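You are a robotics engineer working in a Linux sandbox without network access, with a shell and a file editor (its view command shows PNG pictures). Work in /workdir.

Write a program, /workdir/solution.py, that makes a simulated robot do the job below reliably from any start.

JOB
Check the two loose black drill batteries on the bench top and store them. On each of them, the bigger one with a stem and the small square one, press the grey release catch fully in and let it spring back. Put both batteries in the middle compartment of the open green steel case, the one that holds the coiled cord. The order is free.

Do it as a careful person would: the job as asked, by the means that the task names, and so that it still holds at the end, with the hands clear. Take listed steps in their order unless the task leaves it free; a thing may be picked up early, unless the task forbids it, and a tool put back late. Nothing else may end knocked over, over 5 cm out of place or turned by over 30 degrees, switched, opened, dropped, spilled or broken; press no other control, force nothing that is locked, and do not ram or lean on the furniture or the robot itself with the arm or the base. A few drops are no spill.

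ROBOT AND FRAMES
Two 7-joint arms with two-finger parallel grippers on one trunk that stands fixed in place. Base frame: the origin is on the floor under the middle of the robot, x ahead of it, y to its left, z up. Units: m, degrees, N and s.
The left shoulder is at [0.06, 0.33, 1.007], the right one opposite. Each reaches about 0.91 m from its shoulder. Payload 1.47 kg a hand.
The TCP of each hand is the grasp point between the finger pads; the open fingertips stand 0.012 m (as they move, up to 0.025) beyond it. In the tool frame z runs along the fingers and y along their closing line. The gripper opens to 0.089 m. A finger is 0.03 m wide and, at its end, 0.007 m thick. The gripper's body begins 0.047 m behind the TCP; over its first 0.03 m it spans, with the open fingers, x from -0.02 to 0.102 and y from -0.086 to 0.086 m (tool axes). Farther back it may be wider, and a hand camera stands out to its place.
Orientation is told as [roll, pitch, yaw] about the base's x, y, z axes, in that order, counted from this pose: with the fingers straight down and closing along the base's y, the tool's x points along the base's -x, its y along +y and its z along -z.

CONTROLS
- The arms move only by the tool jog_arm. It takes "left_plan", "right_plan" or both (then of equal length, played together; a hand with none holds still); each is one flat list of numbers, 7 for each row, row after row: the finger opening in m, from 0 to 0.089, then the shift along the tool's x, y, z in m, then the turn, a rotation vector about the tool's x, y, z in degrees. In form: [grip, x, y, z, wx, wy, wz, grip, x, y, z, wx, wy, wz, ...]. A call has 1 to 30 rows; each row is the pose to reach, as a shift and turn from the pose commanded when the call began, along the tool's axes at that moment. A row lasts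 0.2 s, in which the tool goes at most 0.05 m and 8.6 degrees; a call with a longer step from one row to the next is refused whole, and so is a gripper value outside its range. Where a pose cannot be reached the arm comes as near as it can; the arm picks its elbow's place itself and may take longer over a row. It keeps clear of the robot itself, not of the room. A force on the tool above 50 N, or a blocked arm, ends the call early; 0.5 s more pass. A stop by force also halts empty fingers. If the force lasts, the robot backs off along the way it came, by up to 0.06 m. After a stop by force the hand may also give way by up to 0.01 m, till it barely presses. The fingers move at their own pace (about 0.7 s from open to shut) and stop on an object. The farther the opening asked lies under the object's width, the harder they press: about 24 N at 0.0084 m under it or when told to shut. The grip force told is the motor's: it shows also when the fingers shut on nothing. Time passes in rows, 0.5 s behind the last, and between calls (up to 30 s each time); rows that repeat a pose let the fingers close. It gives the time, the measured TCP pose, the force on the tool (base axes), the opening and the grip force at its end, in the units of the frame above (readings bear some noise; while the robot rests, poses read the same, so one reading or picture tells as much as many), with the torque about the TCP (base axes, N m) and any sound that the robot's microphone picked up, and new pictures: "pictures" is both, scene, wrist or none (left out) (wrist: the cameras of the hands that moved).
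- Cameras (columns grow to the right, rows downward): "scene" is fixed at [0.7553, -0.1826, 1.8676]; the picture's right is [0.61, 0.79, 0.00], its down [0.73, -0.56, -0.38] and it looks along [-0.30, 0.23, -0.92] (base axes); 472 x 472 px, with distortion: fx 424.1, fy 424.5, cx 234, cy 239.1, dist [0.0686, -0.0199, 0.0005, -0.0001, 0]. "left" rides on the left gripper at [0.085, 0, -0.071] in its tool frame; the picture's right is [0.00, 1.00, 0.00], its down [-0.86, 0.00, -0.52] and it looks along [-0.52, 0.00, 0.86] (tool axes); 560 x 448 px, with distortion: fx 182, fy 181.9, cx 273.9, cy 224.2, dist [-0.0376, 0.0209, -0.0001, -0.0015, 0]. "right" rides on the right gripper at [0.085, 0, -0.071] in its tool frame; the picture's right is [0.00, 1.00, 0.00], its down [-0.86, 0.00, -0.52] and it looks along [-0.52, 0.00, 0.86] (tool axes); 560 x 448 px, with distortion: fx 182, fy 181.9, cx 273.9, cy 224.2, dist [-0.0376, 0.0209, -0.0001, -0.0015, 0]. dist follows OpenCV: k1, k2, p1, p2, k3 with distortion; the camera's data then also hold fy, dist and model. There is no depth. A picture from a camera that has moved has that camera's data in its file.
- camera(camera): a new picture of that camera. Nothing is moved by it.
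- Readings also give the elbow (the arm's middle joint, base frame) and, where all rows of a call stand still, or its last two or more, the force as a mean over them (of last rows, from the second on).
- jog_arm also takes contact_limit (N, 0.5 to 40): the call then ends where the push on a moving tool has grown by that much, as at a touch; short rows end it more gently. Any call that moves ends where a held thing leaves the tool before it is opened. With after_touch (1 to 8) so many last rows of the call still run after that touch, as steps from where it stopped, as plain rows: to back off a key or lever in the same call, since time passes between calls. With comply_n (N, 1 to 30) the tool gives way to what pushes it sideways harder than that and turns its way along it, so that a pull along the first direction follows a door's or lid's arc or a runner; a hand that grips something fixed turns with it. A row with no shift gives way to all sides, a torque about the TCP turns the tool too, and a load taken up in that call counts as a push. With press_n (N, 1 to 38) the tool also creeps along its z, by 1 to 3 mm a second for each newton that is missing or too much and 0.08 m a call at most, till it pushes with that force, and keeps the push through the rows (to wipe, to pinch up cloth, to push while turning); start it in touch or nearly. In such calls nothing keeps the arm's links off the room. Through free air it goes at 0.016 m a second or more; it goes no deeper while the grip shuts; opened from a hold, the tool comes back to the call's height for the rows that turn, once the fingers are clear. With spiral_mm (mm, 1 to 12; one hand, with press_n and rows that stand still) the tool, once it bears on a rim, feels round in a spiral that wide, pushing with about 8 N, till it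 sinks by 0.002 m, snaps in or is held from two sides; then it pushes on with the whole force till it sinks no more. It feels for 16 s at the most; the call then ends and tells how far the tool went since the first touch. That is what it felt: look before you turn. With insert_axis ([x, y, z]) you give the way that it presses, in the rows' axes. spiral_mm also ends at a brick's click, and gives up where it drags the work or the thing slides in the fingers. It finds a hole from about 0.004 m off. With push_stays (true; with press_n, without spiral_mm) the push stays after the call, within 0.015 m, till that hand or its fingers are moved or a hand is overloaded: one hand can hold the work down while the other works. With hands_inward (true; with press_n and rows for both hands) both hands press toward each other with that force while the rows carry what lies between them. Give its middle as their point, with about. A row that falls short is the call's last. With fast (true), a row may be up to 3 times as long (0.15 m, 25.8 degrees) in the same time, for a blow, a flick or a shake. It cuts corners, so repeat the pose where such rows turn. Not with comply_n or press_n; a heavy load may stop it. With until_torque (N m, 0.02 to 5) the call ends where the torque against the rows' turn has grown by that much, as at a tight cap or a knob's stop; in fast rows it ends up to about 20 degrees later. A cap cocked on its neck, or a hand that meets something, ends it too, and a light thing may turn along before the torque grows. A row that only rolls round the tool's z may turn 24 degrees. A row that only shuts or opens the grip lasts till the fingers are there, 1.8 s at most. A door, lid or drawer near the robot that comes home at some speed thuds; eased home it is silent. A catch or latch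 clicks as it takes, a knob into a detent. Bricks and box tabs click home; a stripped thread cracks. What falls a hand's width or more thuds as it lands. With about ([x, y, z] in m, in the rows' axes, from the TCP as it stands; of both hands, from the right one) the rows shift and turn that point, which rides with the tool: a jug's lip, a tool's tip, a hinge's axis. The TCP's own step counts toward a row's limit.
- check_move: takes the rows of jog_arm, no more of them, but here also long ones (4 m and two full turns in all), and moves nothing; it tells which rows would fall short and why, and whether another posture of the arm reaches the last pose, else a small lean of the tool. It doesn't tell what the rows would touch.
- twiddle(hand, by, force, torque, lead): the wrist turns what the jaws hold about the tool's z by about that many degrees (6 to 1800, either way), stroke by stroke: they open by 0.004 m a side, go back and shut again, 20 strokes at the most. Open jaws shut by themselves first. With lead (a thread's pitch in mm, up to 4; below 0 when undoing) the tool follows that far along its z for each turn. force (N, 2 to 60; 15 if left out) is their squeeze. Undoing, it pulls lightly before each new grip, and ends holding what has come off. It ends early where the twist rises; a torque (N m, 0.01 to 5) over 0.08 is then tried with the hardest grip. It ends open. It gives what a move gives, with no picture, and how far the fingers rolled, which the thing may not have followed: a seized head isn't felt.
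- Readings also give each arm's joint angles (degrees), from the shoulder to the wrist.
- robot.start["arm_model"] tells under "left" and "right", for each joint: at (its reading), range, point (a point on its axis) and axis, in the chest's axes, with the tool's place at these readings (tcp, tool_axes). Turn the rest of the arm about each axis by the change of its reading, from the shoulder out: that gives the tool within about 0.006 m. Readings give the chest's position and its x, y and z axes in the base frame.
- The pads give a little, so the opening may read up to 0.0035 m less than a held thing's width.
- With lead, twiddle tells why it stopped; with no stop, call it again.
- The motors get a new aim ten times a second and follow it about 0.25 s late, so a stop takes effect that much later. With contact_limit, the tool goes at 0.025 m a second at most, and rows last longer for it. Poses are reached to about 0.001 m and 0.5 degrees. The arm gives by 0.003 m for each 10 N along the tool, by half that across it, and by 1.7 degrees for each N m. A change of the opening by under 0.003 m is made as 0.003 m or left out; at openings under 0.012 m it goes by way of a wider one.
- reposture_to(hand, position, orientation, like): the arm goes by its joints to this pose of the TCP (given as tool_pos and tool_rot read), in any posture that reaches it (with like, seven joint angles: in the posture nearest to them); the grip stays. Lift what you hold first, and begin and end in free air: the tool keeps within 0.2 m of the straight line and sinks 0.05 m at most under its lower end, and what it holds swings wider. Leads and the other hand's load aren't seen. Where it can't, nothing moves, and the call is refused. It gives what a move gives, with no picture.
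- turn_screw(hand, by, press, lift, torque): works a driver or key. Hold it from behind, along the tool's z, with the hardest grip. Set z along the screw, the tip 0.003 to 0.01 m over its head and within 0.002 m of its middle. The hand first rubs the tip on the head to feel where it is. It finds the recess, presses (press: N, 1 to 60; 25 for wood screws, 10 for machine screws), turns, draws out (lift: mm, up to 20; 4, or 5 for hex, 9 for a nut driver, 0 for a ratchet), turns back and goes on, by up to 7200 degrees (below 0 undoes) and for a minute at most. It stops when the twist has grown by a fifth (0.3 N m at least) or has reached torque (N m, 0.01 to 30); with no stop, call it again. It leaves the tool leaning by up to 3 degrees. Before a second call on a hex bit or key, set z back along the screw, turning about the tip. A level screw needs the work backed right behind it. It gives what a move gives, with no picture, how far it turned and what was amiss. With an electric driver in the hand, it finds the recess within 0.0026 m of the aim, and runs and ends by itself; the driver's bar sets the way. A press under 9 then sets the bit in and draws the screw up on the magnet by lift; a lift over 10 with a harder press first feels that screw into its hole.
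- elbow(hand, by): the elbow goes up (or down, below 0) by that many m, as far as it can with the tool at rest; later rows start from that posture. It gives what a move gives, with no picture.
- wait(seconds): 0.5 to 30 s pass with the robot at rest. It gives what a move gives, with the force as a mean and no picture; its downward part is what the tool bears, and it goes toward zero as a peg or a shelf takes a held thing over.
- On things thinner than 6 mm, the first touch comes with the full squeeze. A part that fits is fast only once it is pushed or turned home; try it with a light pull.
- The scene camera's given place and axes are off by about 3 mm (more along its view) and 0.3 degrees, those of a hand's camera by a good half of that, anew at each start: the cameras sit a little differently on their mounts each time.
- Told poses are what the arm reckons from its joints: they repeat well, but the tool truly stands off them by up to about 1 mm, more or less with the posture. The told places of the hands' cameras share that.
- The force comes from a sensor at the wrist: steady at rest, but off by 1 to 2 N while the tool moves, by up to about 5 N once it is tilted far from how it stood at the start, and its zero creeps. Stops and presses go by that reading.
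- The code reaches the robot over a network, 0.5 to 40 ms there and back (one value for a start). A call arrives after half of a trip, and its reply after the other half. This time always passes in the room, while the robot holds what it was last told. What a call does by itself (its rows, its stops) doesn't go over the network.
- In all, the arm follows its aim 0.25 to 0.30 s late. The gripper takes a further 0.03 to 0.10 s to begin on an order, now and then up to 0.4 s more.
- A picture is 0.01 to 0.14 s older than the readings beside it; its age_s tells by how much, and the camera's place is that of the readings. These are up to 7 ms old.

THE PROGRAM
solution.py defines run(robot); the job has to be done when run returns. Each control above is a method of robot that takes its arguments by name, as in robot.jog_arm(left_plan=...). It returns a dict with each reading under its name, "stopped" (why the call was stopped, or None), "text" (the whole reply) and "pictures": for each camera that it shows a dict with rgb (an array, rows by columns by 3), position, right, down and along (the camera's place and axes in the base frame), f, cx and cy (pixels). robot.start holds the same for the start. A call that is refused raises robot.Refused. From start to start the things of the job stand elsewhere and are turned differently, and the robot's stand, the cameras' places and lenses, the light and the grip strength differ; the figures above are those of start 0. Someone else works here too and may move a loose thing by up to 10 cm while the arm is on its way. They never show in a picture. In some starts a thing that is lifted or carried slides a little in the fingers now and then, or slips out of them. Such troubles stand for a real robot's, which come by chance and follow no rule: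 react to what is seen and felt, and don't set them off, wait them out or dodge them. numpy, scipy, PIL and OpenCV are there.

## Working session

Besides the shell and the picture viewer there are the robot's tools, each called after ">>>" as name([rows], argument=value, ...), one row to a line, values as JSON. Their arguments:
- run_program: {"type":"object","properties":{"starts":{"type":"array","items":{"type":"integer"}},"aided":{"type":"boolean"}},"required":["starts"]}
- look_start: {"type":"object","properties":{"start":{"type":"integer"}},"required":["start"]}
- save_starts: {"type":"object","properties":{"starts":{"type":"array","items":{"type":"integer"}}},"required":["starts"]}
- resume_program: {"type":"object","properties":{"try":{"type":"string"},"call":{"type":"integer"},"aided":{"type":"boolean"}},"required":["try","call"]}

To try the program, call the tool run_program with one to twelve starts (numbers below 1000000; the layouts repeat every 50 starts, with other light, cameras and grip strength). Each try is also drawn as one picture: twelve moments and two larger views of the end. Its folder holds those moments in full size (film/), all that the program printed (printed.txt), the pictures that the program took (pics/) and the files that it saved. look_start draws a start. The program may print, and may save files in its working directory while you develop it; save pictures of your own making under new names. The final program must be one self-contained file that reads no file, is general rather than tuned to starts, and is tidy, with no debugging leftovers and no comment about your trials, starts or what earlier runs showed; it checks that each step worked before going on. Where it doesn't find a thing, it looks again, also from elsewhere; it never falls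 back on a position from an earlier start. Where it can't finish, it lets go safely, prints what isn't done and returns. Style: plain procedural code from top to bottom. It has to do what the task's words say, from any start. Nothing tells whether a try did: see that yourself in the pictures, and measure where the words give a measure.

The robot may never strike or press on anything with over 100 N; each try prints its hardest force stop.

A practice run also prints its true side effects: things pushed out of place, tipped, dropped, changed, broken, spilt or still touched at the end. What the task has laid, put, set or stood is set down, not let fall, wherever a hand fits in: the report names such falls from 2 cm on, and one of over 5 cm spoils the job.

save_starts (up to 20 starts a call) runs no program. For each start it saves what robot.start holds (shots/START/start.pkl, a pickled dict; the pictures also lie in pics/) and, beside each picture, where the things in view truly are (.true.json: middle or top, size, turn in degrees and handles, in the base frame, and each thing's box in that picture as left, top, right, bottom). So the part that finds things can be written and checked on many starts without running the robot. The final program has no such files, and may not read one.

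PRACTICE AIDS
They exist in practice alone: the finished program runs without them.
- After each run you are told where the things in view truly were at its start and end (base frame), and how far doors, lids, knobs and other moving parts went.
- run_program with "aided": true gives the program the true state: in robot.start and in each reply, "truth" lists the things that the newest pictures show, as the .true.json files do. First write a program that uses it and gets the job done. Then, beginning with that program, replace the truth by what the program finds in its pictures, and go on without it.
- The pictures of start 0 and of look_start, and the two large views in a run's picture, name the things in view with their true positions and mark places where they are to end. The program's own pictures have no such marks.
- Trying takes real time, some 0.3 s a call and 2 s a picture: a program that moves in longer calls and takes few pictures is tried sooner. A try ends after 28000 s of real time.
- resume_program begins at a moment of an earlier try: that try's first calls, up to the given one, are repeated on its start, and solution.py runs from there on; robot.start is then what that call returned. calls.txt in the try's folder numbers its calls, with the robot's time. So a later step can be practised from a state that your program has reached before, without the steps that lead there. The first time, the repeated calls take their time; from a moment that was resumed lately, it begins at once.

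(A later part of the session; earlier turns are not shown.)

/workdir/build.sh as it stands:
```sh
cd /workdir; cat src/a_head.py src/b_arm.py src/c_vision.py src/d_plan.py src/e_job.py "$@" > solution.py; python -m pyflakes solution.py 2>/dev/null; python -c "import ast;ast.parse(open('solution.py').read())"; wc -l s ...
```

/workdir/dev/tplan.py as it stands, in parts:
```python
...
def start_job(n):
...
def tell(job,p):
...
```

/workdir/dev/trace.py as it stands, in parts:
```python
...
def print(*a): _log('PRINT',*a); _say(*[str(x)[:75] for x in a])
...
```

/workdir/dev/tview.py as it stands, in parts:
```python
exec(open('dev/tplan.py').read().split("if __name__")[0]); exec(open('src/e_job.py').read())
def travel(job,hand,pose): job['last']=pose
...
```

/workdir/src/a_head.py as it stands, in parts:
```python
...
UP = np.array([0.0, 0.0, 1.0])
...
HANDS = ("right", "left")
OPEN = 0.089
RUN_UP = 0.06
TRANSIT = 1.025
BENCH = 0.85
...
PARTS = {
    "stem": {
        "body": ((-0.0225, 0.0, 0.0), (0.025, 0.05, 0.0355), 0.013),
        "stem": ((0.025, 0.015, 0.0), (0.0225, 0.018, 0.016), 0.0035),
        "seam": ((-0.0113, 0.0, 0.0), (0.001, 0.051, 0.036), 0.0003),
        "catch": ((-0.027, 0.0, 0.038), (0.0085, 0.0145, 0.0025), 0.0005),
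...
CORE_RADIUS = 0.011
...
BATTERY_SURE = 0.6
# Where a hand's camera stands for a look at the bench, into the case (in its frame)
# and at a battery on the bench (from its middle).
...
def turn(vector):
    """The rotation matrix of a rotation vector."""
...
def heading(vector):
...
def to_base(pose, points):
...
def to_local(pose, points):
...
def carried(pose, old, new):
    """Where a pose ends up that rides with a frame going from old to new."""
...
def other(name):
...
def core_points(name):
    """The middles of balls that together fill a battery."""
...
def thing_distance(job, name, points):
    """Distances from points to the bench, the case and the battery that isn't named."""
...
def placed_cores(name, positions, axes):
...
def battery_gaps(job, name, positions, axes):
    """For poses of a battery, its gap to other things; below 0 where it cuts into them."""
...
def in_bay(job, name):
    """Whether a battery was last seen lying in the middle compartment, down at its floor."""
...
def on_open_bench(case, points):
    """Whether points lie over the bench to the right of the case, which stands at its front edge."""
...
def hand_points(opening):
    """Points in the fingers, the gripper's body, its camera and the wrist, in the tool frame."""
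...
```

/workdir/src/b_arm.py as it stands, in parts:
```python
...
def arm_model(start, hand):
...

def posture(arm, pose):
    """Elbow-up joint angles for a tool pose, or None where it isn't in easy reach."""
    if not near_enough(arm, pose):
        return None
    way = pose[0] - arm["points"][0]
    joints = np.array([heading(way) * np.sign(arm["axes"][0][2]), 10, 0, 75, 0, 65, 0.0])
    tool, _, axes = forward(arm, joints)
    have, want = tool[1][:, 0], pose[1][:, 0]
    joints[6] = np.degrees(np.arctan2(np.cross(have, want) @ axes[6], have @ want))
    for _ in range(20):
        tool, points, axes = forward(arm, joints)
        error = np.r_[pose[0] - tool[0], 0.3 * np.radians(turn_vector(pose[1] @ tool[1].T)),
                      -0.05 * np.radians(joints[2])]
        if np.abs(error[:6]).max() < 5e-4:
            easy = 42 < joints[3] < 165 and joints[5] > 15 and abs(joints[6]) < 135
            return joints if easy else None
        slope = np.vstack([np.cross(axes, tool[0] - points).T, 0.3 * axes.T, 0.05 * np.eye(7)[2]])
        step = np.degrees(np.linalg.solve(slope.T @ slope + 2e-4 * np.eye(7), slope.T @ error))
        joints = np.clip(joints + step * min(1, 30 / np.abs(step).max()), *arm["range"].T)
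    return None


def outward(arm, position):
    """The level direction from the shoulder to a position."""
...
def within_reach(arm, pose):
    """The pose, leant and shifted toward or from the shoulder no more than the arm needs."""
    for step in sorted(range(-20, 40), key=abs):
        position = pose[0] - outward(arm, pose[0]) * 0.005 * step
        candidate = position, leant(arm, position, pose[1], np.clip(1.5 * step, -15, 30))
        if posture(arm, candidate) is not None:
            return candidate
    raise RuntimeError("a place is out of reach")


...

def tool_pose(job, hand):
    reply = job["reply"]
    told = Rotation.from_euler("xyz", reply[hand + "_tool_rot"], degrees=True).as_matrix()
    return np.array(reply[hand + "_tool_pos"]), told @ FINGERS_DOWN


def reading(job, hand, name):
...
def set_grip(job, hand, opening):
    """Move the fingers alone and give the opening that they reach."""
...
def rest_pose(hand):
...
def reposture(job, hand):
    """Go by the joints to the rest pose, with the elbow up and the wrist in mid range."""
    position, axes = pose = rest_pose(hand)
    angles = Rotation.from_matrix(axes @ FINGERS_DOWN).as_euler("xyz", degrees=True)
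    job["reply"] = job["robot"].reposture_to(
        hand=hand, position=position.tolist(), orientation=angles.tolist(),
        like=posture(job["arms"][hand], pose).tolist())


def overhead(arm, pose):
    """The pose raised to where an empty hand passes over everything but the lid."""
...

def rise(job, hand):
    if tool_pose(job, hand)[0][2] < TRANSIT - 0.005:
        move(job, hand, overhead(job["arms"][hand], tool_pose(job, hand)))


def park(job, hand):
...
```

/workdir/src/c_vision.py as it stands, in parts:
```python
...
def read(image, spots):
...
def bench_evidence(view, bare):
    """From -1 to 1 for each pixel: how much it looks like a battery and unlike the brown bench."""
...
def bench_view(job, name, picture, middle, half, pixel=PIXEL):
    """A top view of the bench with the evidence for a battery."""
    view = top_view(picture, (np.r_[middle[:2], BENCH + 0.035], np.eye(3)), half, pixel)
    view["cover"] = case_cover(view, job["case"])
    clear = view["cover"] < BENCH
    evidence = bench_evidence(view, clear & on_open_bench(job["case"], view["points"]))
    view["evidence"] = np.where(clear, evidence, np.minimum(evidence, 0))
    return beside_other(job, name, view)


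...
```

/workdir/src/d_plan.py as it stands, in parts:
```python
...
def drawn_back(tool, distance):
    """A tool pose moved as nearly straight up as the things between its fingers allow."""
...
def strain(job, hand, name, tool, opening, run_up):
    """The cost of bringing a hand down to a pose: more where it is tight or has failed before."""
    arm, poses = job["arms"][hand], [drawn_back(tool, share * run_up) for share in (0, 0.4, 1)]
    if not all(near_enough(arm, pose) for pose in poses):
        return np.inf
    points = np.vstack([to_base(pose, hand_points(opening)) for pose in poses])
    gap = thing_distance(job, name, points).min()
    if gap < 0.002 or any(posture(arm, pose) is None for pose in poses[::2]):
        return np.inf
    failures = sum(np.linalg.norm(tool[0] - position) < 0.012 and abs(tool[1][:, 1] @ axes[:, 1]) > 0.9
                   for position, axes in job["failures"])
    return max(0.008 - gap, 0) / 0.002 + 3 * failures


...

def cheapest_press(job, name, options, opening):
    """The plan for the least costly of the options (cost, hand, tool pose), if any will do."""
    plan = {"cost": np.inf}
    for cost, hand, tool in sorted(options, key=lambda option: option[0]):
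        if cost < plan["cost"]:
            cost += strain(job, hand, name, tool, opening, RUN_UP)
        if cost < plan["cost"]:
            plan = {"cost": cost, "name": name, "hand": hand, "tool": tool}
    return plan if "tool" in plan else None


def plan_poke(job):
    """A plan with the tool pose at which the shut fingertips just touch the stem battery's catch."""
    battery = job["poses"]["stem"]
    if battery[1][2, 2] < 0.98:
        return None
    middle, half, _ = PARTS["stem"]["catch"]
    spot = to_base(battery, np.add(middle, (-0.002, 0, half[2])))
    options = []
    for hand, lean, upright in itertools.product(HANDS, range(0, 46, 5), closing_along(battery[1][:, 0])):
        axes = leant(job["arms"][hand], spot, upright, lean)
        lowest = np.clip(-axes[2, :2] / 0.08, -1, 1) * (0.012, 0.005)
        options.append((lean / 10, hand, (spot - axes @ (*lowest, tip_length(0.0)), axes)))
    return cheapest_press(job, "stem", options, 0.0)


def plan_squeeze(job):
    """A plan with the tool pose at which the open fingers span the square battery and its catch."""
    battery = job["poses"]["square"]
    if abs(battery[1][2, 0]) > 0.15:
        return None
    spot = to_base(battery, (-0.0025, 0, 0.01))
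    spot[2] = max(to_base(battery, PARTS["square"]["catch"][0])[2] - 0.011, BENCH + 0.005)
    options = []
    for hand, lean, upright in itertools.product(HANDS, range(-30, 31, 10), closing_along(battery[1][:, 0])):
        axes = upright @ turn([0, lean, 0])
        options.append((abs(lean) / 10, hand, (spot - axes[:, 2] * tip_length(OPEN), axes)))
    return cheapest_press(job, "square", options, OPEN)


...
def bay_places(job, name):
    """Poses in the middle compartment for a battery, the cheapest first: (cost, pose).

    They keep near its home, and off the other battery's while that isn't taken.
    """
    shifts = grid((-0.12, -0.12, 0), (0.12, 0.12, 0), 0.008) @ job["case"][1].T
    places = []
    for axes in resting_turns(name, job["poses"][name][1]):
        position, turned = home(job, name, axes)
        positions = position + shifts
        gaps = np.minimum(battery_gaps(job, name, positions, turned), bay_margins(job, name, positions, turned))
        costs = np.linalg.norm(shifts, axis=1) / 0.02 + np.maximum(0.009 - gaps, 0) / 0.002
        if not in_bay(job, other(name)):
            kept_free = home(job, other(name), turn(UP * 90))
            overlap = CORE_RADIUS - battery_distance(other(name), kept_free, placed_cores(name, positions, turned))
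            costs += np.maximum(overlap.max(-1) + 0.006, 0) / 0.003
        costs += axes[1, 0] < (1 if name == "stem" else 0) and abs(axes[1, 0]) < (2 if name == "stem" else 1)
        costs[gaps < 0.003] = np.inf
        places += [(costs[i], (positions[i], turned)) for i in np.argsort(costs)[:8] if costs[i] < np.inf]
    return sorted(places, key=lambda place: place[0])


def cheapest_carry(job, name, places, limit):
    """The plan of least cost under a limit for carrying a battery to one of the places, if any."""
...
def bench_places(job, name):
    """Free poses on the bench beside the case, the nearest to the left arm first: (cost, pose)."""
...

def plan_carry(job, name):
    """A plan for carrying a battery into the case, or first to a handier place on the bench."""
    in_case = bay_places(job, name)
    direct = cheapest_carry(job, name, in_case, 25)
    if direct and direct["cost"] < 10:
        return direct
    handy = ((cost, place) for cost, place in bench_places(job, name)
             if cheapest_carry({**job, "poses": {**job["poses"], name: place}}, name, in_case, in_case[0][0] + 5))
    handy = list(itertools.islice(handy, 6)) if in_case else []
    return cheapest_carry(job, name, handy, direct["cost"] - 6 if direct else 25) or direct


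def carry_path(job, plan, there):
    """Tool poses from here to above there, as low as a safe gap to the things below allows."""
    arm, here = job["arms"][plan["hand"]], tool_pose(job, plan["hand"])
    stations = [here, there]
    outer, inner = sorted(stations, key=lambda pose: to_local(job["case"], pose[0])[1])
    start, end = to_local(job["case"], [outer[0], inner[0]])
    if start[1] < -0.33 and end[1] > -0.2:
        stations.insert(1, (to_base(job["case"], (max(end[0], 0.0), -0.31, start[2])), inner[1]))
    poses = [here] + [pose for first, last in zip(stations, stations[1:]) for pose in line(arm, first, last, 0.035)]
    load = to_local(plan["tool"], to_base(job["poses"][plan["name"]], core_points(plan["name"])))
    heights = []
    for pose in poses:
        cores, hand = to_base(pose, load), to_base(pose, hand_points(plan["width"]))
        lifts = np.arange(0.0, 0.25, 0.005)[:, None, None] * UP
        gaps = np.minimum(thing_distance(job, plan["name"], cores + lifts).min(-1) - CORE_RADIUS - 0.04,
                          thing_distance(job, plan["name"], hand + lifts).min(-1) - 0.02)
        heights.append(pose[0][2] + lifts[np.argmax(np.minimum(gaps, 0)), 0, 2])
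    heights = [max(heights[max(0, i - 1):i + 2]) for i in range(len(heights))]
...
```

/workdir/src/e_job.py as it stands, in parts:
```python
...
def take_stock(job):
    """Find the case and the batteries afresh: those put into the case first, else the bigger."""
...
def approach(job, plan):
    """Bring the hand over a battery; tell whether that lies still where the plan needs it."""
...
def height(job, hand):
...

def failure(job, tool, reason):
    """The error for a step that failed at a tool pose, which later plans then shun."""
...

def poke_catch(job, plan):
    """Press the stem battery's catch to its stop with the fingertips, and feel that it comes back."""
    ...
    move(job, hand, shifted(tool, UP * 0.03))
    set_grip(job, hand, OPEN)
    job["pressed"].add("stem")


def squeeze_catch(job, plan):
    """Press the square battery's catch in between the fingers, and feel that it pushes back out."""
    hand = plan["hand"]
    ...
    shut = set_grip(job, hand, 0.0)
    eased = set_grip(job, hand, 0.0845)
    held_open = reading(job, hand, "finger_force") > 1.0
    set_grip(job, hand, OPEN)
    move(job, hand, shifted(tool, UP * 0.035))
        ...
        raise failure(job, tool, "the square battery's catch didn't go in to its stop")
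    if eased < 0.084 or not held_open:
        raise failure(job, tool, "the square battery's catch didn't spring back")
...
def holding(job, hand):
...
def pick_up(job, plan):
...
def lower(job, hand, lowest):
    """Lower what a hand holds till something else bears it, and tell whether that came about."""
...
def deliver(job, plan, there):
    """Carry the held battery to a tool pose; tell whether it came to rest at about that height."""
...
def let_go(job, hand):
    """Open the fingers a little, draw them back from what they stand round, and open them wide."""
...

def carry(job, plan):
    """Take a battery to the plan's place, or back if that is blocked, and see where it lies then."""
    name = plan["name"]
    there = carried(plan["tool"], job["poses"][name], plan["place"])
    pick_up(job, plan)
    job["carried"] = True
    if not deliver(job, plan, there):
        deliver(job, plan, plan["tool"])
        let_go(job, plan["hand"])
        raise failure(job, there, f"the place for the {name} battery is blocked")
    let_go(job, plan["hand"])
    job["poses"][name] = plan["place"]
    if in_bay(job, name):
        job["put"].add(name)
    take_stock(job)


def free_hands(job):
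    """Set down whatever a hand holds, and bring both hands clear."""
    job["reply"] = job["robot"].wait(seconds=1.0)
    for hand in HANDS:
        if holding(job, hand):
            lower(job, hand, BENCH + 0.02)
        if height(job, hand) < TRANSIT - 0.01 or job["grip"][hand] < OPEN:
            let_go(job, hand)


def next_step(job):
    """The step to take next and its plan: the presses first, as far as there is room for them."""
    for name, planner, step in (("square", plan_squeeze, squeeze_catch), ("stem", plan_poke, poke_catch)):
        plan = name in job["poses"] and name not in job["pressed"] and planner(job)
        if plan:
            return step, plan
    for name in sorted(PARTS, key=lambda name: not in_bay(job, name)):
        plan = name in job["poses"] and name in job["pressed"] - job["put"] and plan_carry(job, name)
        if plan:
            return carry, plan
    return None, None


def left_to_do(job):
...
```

View /workdir/runs/010_start6/film.png

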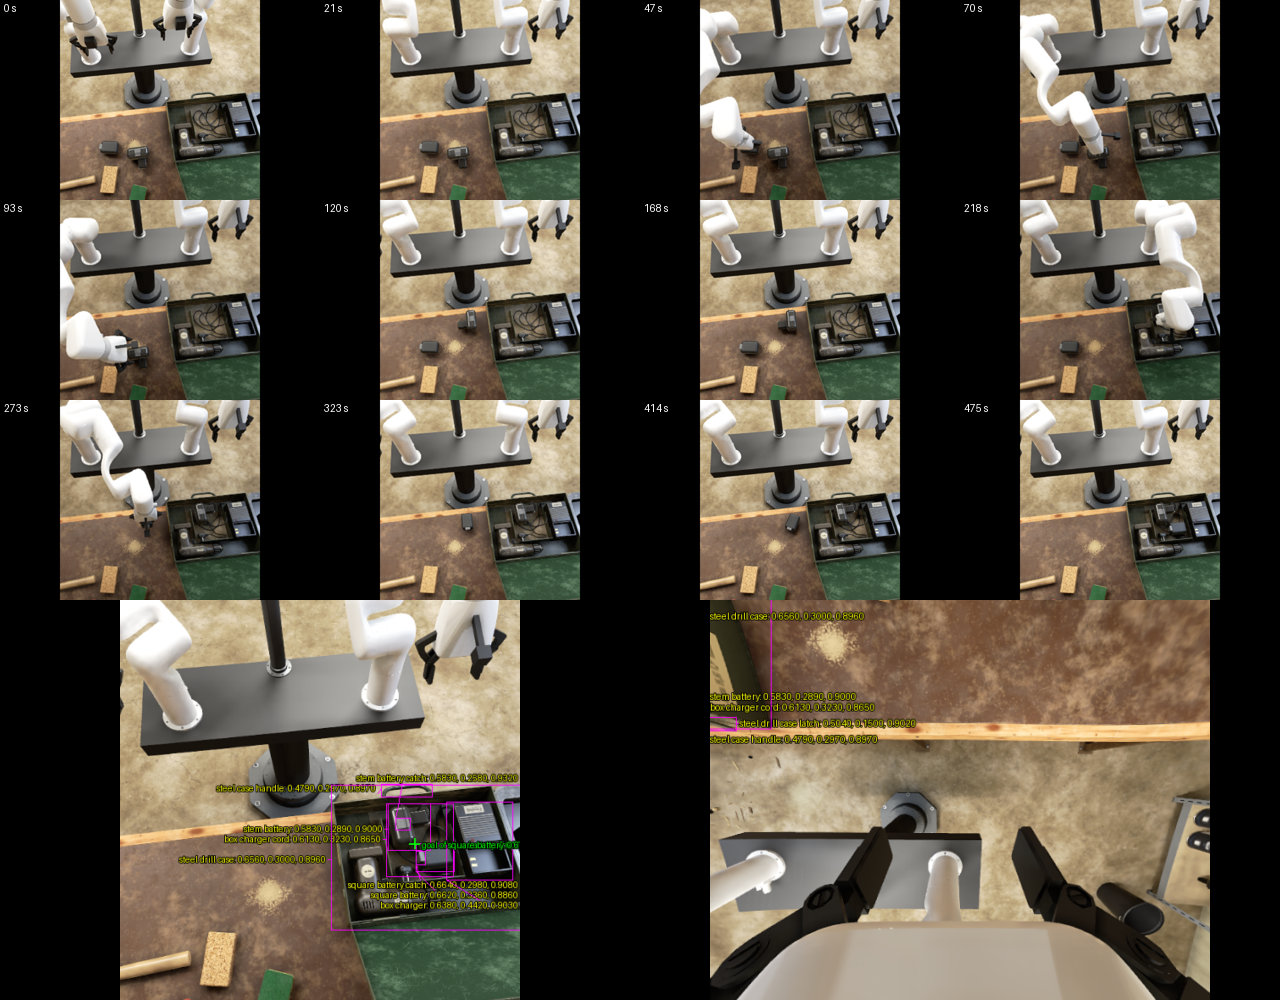

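```bash
cd /workdir && cat dev/tplan.py; cat dev/tp.py; ls shots | wc -l; ls runs
```

```text
import os; os.environ['OMP_NUM_THREADS']=os.environ['OPENBLAS_NUM_THREADS']='1'
exec(open('dev/lib.py').read()); exec(open('src/d_plan.py').read())
import json, multiprocessing as mp
def start_job(n):
    st=pickle.load(open(f'shots/{n}/start.pkl','rb')); T={}
    for f in glob.glob(f'shots/{n}/pics/*.true.json'):
        j=json.load(open(f)); j=j if isinstance(j,list) else next(v for v in j.values() if isinstance(v,list))
        T.update({x['name']:x for x in j})
    t=T['steel case middle bay']
    return dict(arms={h:arm_model(st,h) for h in HANDS},case=(np.array(t['top']),turn(UP*(t['yaw']+90))),poses={m:true_pose(T,m,False) for m in PARTS},failures=[])
def tell(job,p):
    if not p: return 'NONE'
    lean=lambda t:round(np.degrees(np.arccos(-t[1][2,2])))
    s=f"{p['hand'][0]} c{p['cost']:.1f} l{lean(p['tool'])}"
    if 'place' in p:
        l=to_local(job['case'],p['place'][0]); s+=f" w{p['width']*1000:.0f}/{p['opening']*1000:.0f} ->({l[0]*1000:.0f},{l[1]*1000:.0f},{heading(p['place'][1][:,0]):.0f})"
    return s
def one(n):
    job=start_job(n); out=[n,tell(job,plan_poke(job)),'|',tell(job,plan_squeeze(job))]; t=time.time()
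    for name in PARTS:
        for k in range(2):
            p=plan_carry(job,name); out+=['|',name[:2],tell(job,p)]
            if not p: break
            job['poses'][name]=p['place']
            if in_bay(job,name): break
    return out+[f'{time.time()-t:.0f}s']
if __name__=='__main__':
    for o in mp.Pool(2).imap(one,range(35)): print(*o,flush=True)
HINGE={'stem':(0,-1.,0),'square':(0,1.,0)}
CATCH={'stem':np.array([-0.027,0,0.035]),'square':np.array([-0.0397,0,0.018])}
def true_pose(T,n,fresh=True):
    t=T[n+' battery']; c=np.array(t['centre']); k=T.get(n+' battery catch')
    up=turn(UP*(t['yaw']+(90 if n=='stem' else 0)))
    if not k or not fresh: return c,up
    if np.linalg.norm(up@CATCH[n]-(np.array(k['centre'])-c))<0.0025: return c,up
    R=Rotation.align_vectors([np.array(k['axis']),unit(np.array(k['centre'])-c)],[np.array(HINGE[n]),unit(CATCH[n])],weights=[1,0.5])[0].as_matrix()
    return c,R
35
003_start10
004_start15
005_start7
006_start0
006_start15
006_start4
007_start1
007_start13
007_start14
007_start2
007_start5
007_start8
008_start10
008_start11
008_start12
008_start14
008_start16
008_start17
008_start18
008_start19
008_start20
008_start6
008_start7
008_start9
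009_start1
009_start2
010_start0
010_start1
010_start3
010_start4
010_start5
010_start6
010_start7
010_start8
```

```bash
cd /workdir && cp -r src /workdir/dev/src_010 && python3 - <<'E'
import re
def sub(f,a,b):
    s=open(f).read(); assert s.count(a)==1,(f,a,s.count(a)); open(f,'w').write(s.replace(a,b))
sub('src/c_vision.py','''    clear = view["cover"] < BENCH
    evidence = bench_evidence(view, clear & on_open_bench(job["case"], view["points"]))
    view["evidence"] = np.where(clear, evidence, np.minimum(evidence, 0))''','''    bare = (view["cover"] < BENCH) & on_open_bench(job["case"], view["points"])
    evidence = bench_evidence(view, bare)
    view["evidence"] = np.where(bare, evidence, np.minimum(evidence, 0))''')
sub('src/b_arm.py','''def posture(arm, pose):
    """Elbow-up joint angles for a tool pose, or None where it isn't in easy reach."""''','''def posture(arm, pose, most_roll=168):
    """Elbow-up joint angles for a tool pose, or None where it isn't in easy reach."""''')
sub('src/b_arm.py','abs(joints[6]) < 135','abs(joints[6]) < most_roll')
sub('src/d_plan.py','any(posture(arm, pose) is None for pose in poses[::2])','any(posture(arm, pose, 135) is None for pose in poses[::2])')
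sub('src/d_plan.py','''        costs += axes[1, 0] < (1 if name == "stem" else 0) and abs(axes[1, 0]) < (2 if name == "stem" else 1)
''','''        if name == "stem" and axes[1, 0] < 1:
            costs += 1
''')
sub('src/d_plan.py','''    They keep near its home, and off the other battery's while that isn't taken.''','''    They keep near its home, and off the other battery's while that isn't taken. The stem
    points to the left if it can.''')
sub('src/d_plan.py','''        stations.insert(1, (to_base(job["case"], (max(end[0], 0.0), -0.31, start[2])), inner[1]))''','''        bend = to_base(job["case"], (max(end[0], 0.0), -0.31, start[2]))
        swing = heading(outward(arm, bend)) - heading(outward(arm, inner[0]))
        stations.insert(1, (bend, turn(UP * swing) @ inner[1]))''')
s=open('src/d_plan.py').read()
a=s.index('def plan_carry('); b=s.index('def carry_path(')
s=s[:a]+'''def plan_shift(job, name, suits, limit):
    """A plan for moving a battery to a place on the bench that suits the step after."""
    places = ((cost, place) for cost, place in bench_places(job, name)
              if suits({**job, "poses": {**job["poses"], name: place}}))
    return cheapest_carry(job, name, list(itertools.islice(places, 6)), limit)


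def plan_storing(job, name):
    """A plan for carrying a battery into the case, or first to a handier place on the bench."""
    places = bay_places(job, name)
    direct = cheapest_carry(job, name, places, HARD)
    if not places or (direct and direct["cost"] < EASY):
        return direct
    return plan_shift(job, name, lambda after: cheapest_carry(after, name, places, places[0][0] + 5),
                      direct["cost"] - 6 if direct else HARD) or direct


'''+s[b:]
open('src/d_plan.py','w').write(s)
sub('src/d_plan.py','''def cheapest_press(job, name, options, opening):
    """The plan for the least costly of the options (cost, hand, tool pose), if any will do."""
    plan = {"cost": np.inf}''','''def cheapest_press(job, name, options, opening):
    """The plan for the least costly of the options (cost, hand, tool pose), if any will do."""
    plan = {"cost": HARD}''')
sub('src/a_head.py','''# Where a hand's camera stands''','''# Plans have costs: under the first a plan is taken at once, over the second never.
EASY = 10
HARD = 25
# Where a hand's camera stands''')

s=open('src/e_job.py').read()
a=s.index('def failure('); b=s.index('def poke_catch(')
s=s[:a]+s[b:]
s=re.sub(r'raise failure\(job, (tool|plan\["tool"\]), ','raise RuntimeError(',s)
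open('src/e_job.py','w').write(s)
sub('src/e_job.py','''    eased = set_grip(job, hand, 0.0845)
    held_open = reading(job, hand, "finger_force") > 1.0
    set_grip(job, hand, OPEN)''','''    set_grip(job, hand, OPEN)
    set_grip(job, hand, 0.0835)
    out_again = reading(job, hand, "finger_force") > 1.5
    set_grip(job, hand, OPEN)''')
sub('src/e_job.py','if eased < 0.084 or not held_open:','if not out_again:')
sub('src/e_job.py','and feel that it pushes back out.','and feel that it comes back out.')
s=open('src/e_job.py').read()
a=s.index('def carry(job')
s=s[:a]+'''def carry(job, plan):
    """Take a battery to the plan's place, or back if that is blocked, and see where it lies then."""
    name = plan["name"]
    there = carried(plan["tool"], job["poses"][name], plan["place"])
    pick_up(job, plan)
    job["carried"] = True
    job["put"].discard(name)
    if not deliver(job, plan, there):
        job["failures"].append(there)
        deliver(job, plan, plan["tool"])
        raise RuntimeError(f"the place for the {name} battery is blocked")
    job["poses"][name] = plan["place"]
    if in_bay(job, name):
        job["put"].add(name)
    let_go(job, plan["hand"])
    take_stock(job)


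def free_hands(job):
    """Set down whatever a hand holds, and bring both hands clear."""
    job["reply"] = job["robot"].wait(seconds=1.0)
    for hand in HANDS:
        if holding(job, hand):
            lower(job, hand, BENCH + 0.02)
        if height(job, hand) < TRANSIT - 0.01 or job["grip"][hand] < OPEN:
            let_go(job, hand)


def possible_steps(job):
    """Steps with their plans, the best first; a plan is None where there is no way."""
    presses = {"square": (squeeze_catch, plan_squeeze), "stem": (poke_catch, plan_poke)}
    unpressed = [name for name in presses if name in job["poses"] and name not in job["pressed"]]
    inside = [name for name in PARTS if name in job["pressed"] and in_bay(job, name)]
    outside = [name for name in PARTS if name in job["pressed"] & set(job["poses"]) - set(inside)]
    for name in unpressed:
        yield presses[name][0], presses[name][1](job, EASY)
    for name in inside:
        if name not in job["put"]:
            yield carry, cheapest_carry(job, name, bay_places(job, name), EASY)
    for name in outside:
        yield carry, plan_storing(job, name)
    for name in unpressed:
        yield carry, plan_shift(job, name, lambda after: presses[name][1](after, 3), HARD)
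        yield presses[name][0], presses[name][1](job, HARD)
    for name in inside if outside else ():
        if not bay_places(job, other(name)):
            yield carry, plan_storing(job, name)


def next_step(job):
    for step, plan in possible_steps(job):
        if plan:
            return step, plan
    return None, None


def left_to_do(job):
    return ([f"the {name} battery's catch isn't pressed" for name in PARTS if name not in job["pressed"]]
            + [f"the {name} battery wasn't seen in the middle compartment" for name in PARTS if not in_bay(job, name)])


def run(robot):
    job = {"robot": robot, "reply": robot.start,
           "arms": {hand: arm_model(robot.start, hand) for hand in HANDS},
           "grip": dict.fromkeys(HANDS, OPEN), "offsets": {hand: [] for hand in HANDS},
           "case": None, "empty case": None, "poses": {}, "failures": [],
           "pressed": set(), "put": set(), "carried": False}
    setbacks, in_doubt = 0, True
    for _ in range(40):
        plan = None
        try:
            if in_doubt:
                free_hands(job)
                for hand in HANDS:
                    reposture(job, hand)
                take_stock(job)
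                in_doubt = False
            step, plan = next_step(job)
            if setbacks >= MOST_SETBACKS or not (plan or left_to_do(job)):
                break
            if not plan:
                raise RuntimeError("no way to go on was found")
            if approach(job, plan):
                step(job, plan)
        except (RuntimeError, robot.Refused) as trouble:
            print(f"Setback: {trouble}")
            job["failures"] += [plan["tool"]] if plan else []
            setbacks, in_doubt = setbacks + 1, True
            if setbacks > MOST_SETBACKS:
                break
    try:
        free_hands(job)
        for hand in HANDS:
            park(job, hand)
    except (RuntimeError, robot.Refused) as trouble:
        print(f"The hands aren't parked: {trouble}")
    print("; ".join(left_to_do(job)) or "Both catches are pressed and both batteries are stored.")
'''
open('src/e_job.py','w').write(s)
sub('src/a_head.py','HARD = 25\n','HARD = 25\nMOST_SETBACKS = 10\n')
sub('src/d_plan.py','''def cheapest_press(job, name, options, opening):
    """The plan for the least costly of the options (cost, hand, tool pose), if any will do."""
    plan = {"cost": HARD}''','''def cheapest_press(job, name, options, opening, limit):
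    """The plan of least cost under a limit among the options (cost, hand, tool pose), if any."""
    plan = {"cost": limit}''')
sub('src/d_plan.py','def plan_poke(job):','def plan_poke(job, limit):')
sub('src/d_plan.py','def plan_squeeze(job):','def plan_squeeze(job, limit):')
sub('src/d_plan.py','options, 0.0)','options, 0.0, limit)')
sub('src/d_plan.py','options, OPEN)','options, OPEN, limit)')
sub('src/b_arm.py','''    position, axes = pose = rest_pose(hand)
''','''    rise(job, hand)
    position, axes = pose = rest_pose(hand)
''')
E
cat > dev/tmc.py <<'E'
# Monte Carlo of the planner: layouts with one battery slid by up to 10 cm
import os; os.environ['OMP_NUM_THREADS']=os.environ['OPENBLAS_NUM_THREADS']='1'
src=open('dev/tplan.py').read(); exec(src[:src.index('def one(')]); exec(open('src/e_job.py').read())
def one(k):
    n=k%35; job=start_job(n); rng=np.random.default_rng(k); t=time.time(); out=[k]
    job.update(pressed=set(),put=set())
    if k>=35:
        name=['stem','square'][rng.integers(2)]
        while True:
            a=rng.uniform(0,2*np.pi); d=rng.uniform(0.05,0.1)
            p=job['poses'][name]; q=(p[0]+d*np.array([np.cos(a),np.sin(a),0]),turn(UP*rng.uniform(-5,5))@p[1])
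            if battery_gaps(job,name,q[0]+UP*0.01,q[1])>0.005 and to_local(job['case'],placed_cores(name,*q))[:,0].min()>-0.1: break
        job['poses'][name]=q; out+=[name[:2],to_local(job['case'],q[0])[:2].round(2).tolist()]
    bad=False; worst=0
    for i in range(9):
        step,p=next_step(job)
        if not p: break
        out+=['|',step.__name__[:2],p['name'][:2],tell(job,p)]; worst=max(worst,p['cost'])
        arm=job['arms'][p['hand']]
        try:
            overhead(arm,drawn_back(p['tool'],RUN_UP))
            if step is carry:
                there=carried(p['tool'],job['poses'][p['name']],p['place'])
                globals()['tool_pose']=lambda j,h:p['tool']
                path=carry_path(job,p,there)
                top=max(x[0][2] for x in path)-p['tool'][0][2]
                load=to_local(p['tool'],to_base(job['poses'][p['name']],core_points(p['name'])))
                g=min(min(thing_distance(job,p['name'],to_base(x,load)).min()-CORE_RADIUS,thing_distance(job,p['name'],to_base(x,hand_points(p['width']))).min()) for x in path)
                if top>0.2 or g<0.015: out+=[f'TOP{top:.2f} GAP{g:.3f}']; bad=True
                overhead(arm,within_reach(arm,drawn_back(there,0.045)))
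                job['poses'][p['name']]=p['place']
                if in_bay(job,p['name']): job['put'].add(p['name'])
            else: job['pressed'].add(p['name'])
        except RuntimeError as e: out+=['ERR']; bad=True; break
    if left_to_do(job): out+=['UNDONE']; bad=True
    return bad or worst>=10 or i>6,out+[f'{time.time()-t:.0f}s']
if __name__=='__main__':
    c=0
    for bad,o in mp.Pool(2).imap(one,range(int(sys.argv[1]),int(sys.argv[2]))):
        c+=1
        if bad: print(*o,flush=True)
    print(c,'tried')
E
time python3 dev/tmc.py 0 175
```

```text
55 sq [-0.04, -0.25] | sq sq r c0.0 l0 | po st r c0.5 l5 | ca st r c8.3 l21 w50/72 ->(-38,-13,90) | ca sq l c14.5 l19 w56/78 ->(28,36,180) 3s
56 st [0.24, -0.35] | sq sq r c0.0 l0 | po st r c2.5 l25 | ca sq l c1.4 l0 w56/78 ->(28,36,90) | ca st r c12.7 l34 w50/72 ->(-30,-310,-0) | ca st l c4.4 l0 w50/72 ->(-38,-20,90) 17s
125 st [0.21, -0.31] | sq sq r c0.0 l0 | po st r c2.0 l20 | ca sq l c1.7 l10 w56/78 ->(28,36,90) | ca st r c10.5 l16 w50/72 ->(-30,-310,-0) | ca st l c4.4 l0 w50/72 ->(-38,-20,90) 19s
126 st [0.19, -0.38] | sq sq r c0.0 l0 | po st r c1.5 l15 | ca st r c13.2 l19 w50/72 ->(-38,-13,90) | ca sq l c1.7 l0 w56/78 ->(28,36,90) 6s
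142 st [0.2, -0.31] | sq sq r c0.0 l0 | po st r c2.0 l20 | ca st r c14.0 l19 w50/72 ->(-38,-13,90) | ca sq l c1.7 l0 w56/78 ->(28,36,90) 6s
163 st [0.22, -0.35] | sq sq r c0.0 l0 | po st r c2.0 l20 | ca st r c10.7 l19 w50/72 ->(-30,-310,-45) | ca st l c2.5 l0 w50/72 ->(-38,-13,90) | ca sq l c4.8 l30 w56/78 ->(28,36,90) 3s
175 tried
real	2m1.660s
user	3m57.979s
sys	0m3.341s
```

```bash
cd /workdir && python3 - <<'E'
def sub(f,a,b):
    s=open(f).read(); assert s.count(a)==1,(f,a,s.count(a)); open(f,'w').write(s.replace(a,b))
sub('src/b_arm.py','''    rise(job, hand)
    position, axes = pose = rest_pose(hand)
''','''    position, axes = pose = rest_pose(hand)
''')
s=open('src/e_job.py').read()
a=s.index('def run(robot')
s=s[:a]+'''def work(job):
    """Take step after step; after a setback, free the hands and look at everything again."""
    setbacks, in_doubt = 0, True
    for _ in range(MOST_STEPS):
        plan = None
        try:
            if in_doubt:
                free_hands(job)
                take_stock(job)
                in_doubt = False
            step, plan = next_step(job)
            if setbacks >= MOST_SETBACKS or not (plan or left_to_do(job)):
                return
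            if not plan:
                raise RuntimeError("no way to go on was found")
            if approach(job, plan):
                step(job, plan)
        except (RuntimeError, job["robot"].Refused) as trouble:
            print(f"Setback: {trouble}")
            job["failures"] += [plan["tool"]] if plan else []
            setbacks, in_doubt = setbacks + 1, True
            if setbacks > MOST_SETBACKS:
                return


def run(robot):
    job = {"robot": robot, "reply": robot.start,
           "arms": {hand: arm_model(robot.start, hand) for hand in HANDS},
           "grip": dict.fromkeys(HANDS, OPEN), "offsets": {hand: [] for hand in HANDS},
           "case": None, "empty case": None, "poses": {}, "failures": [],
           "pressed": set(), "put": set(), "carried": False}
    try:
        for hand in HANDS:
            reposture(job, hand)
        work(job)
        free_hands(job)
        for hand in HANDS:
            park(job, hand)
    except (RuntimeError, robot.Refused) as trouble:
        print(f"Stopped: {trouble}")
    print("; ".join(left_to_do(job)) or "Both catches are pressed and both batteries are stored.")
'''
open('src/e_job.py','w').write(s)
sub('src/a_head.py','MOST_SETBACKS = 10\n','MOST_STEPS = 40\nMOST_SETBACKS = 10\n')
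E
sh build.sh dev/trace.py; python3 -c "import solution" ; rm -f log.txt
```

```text
1488 solution.py
```

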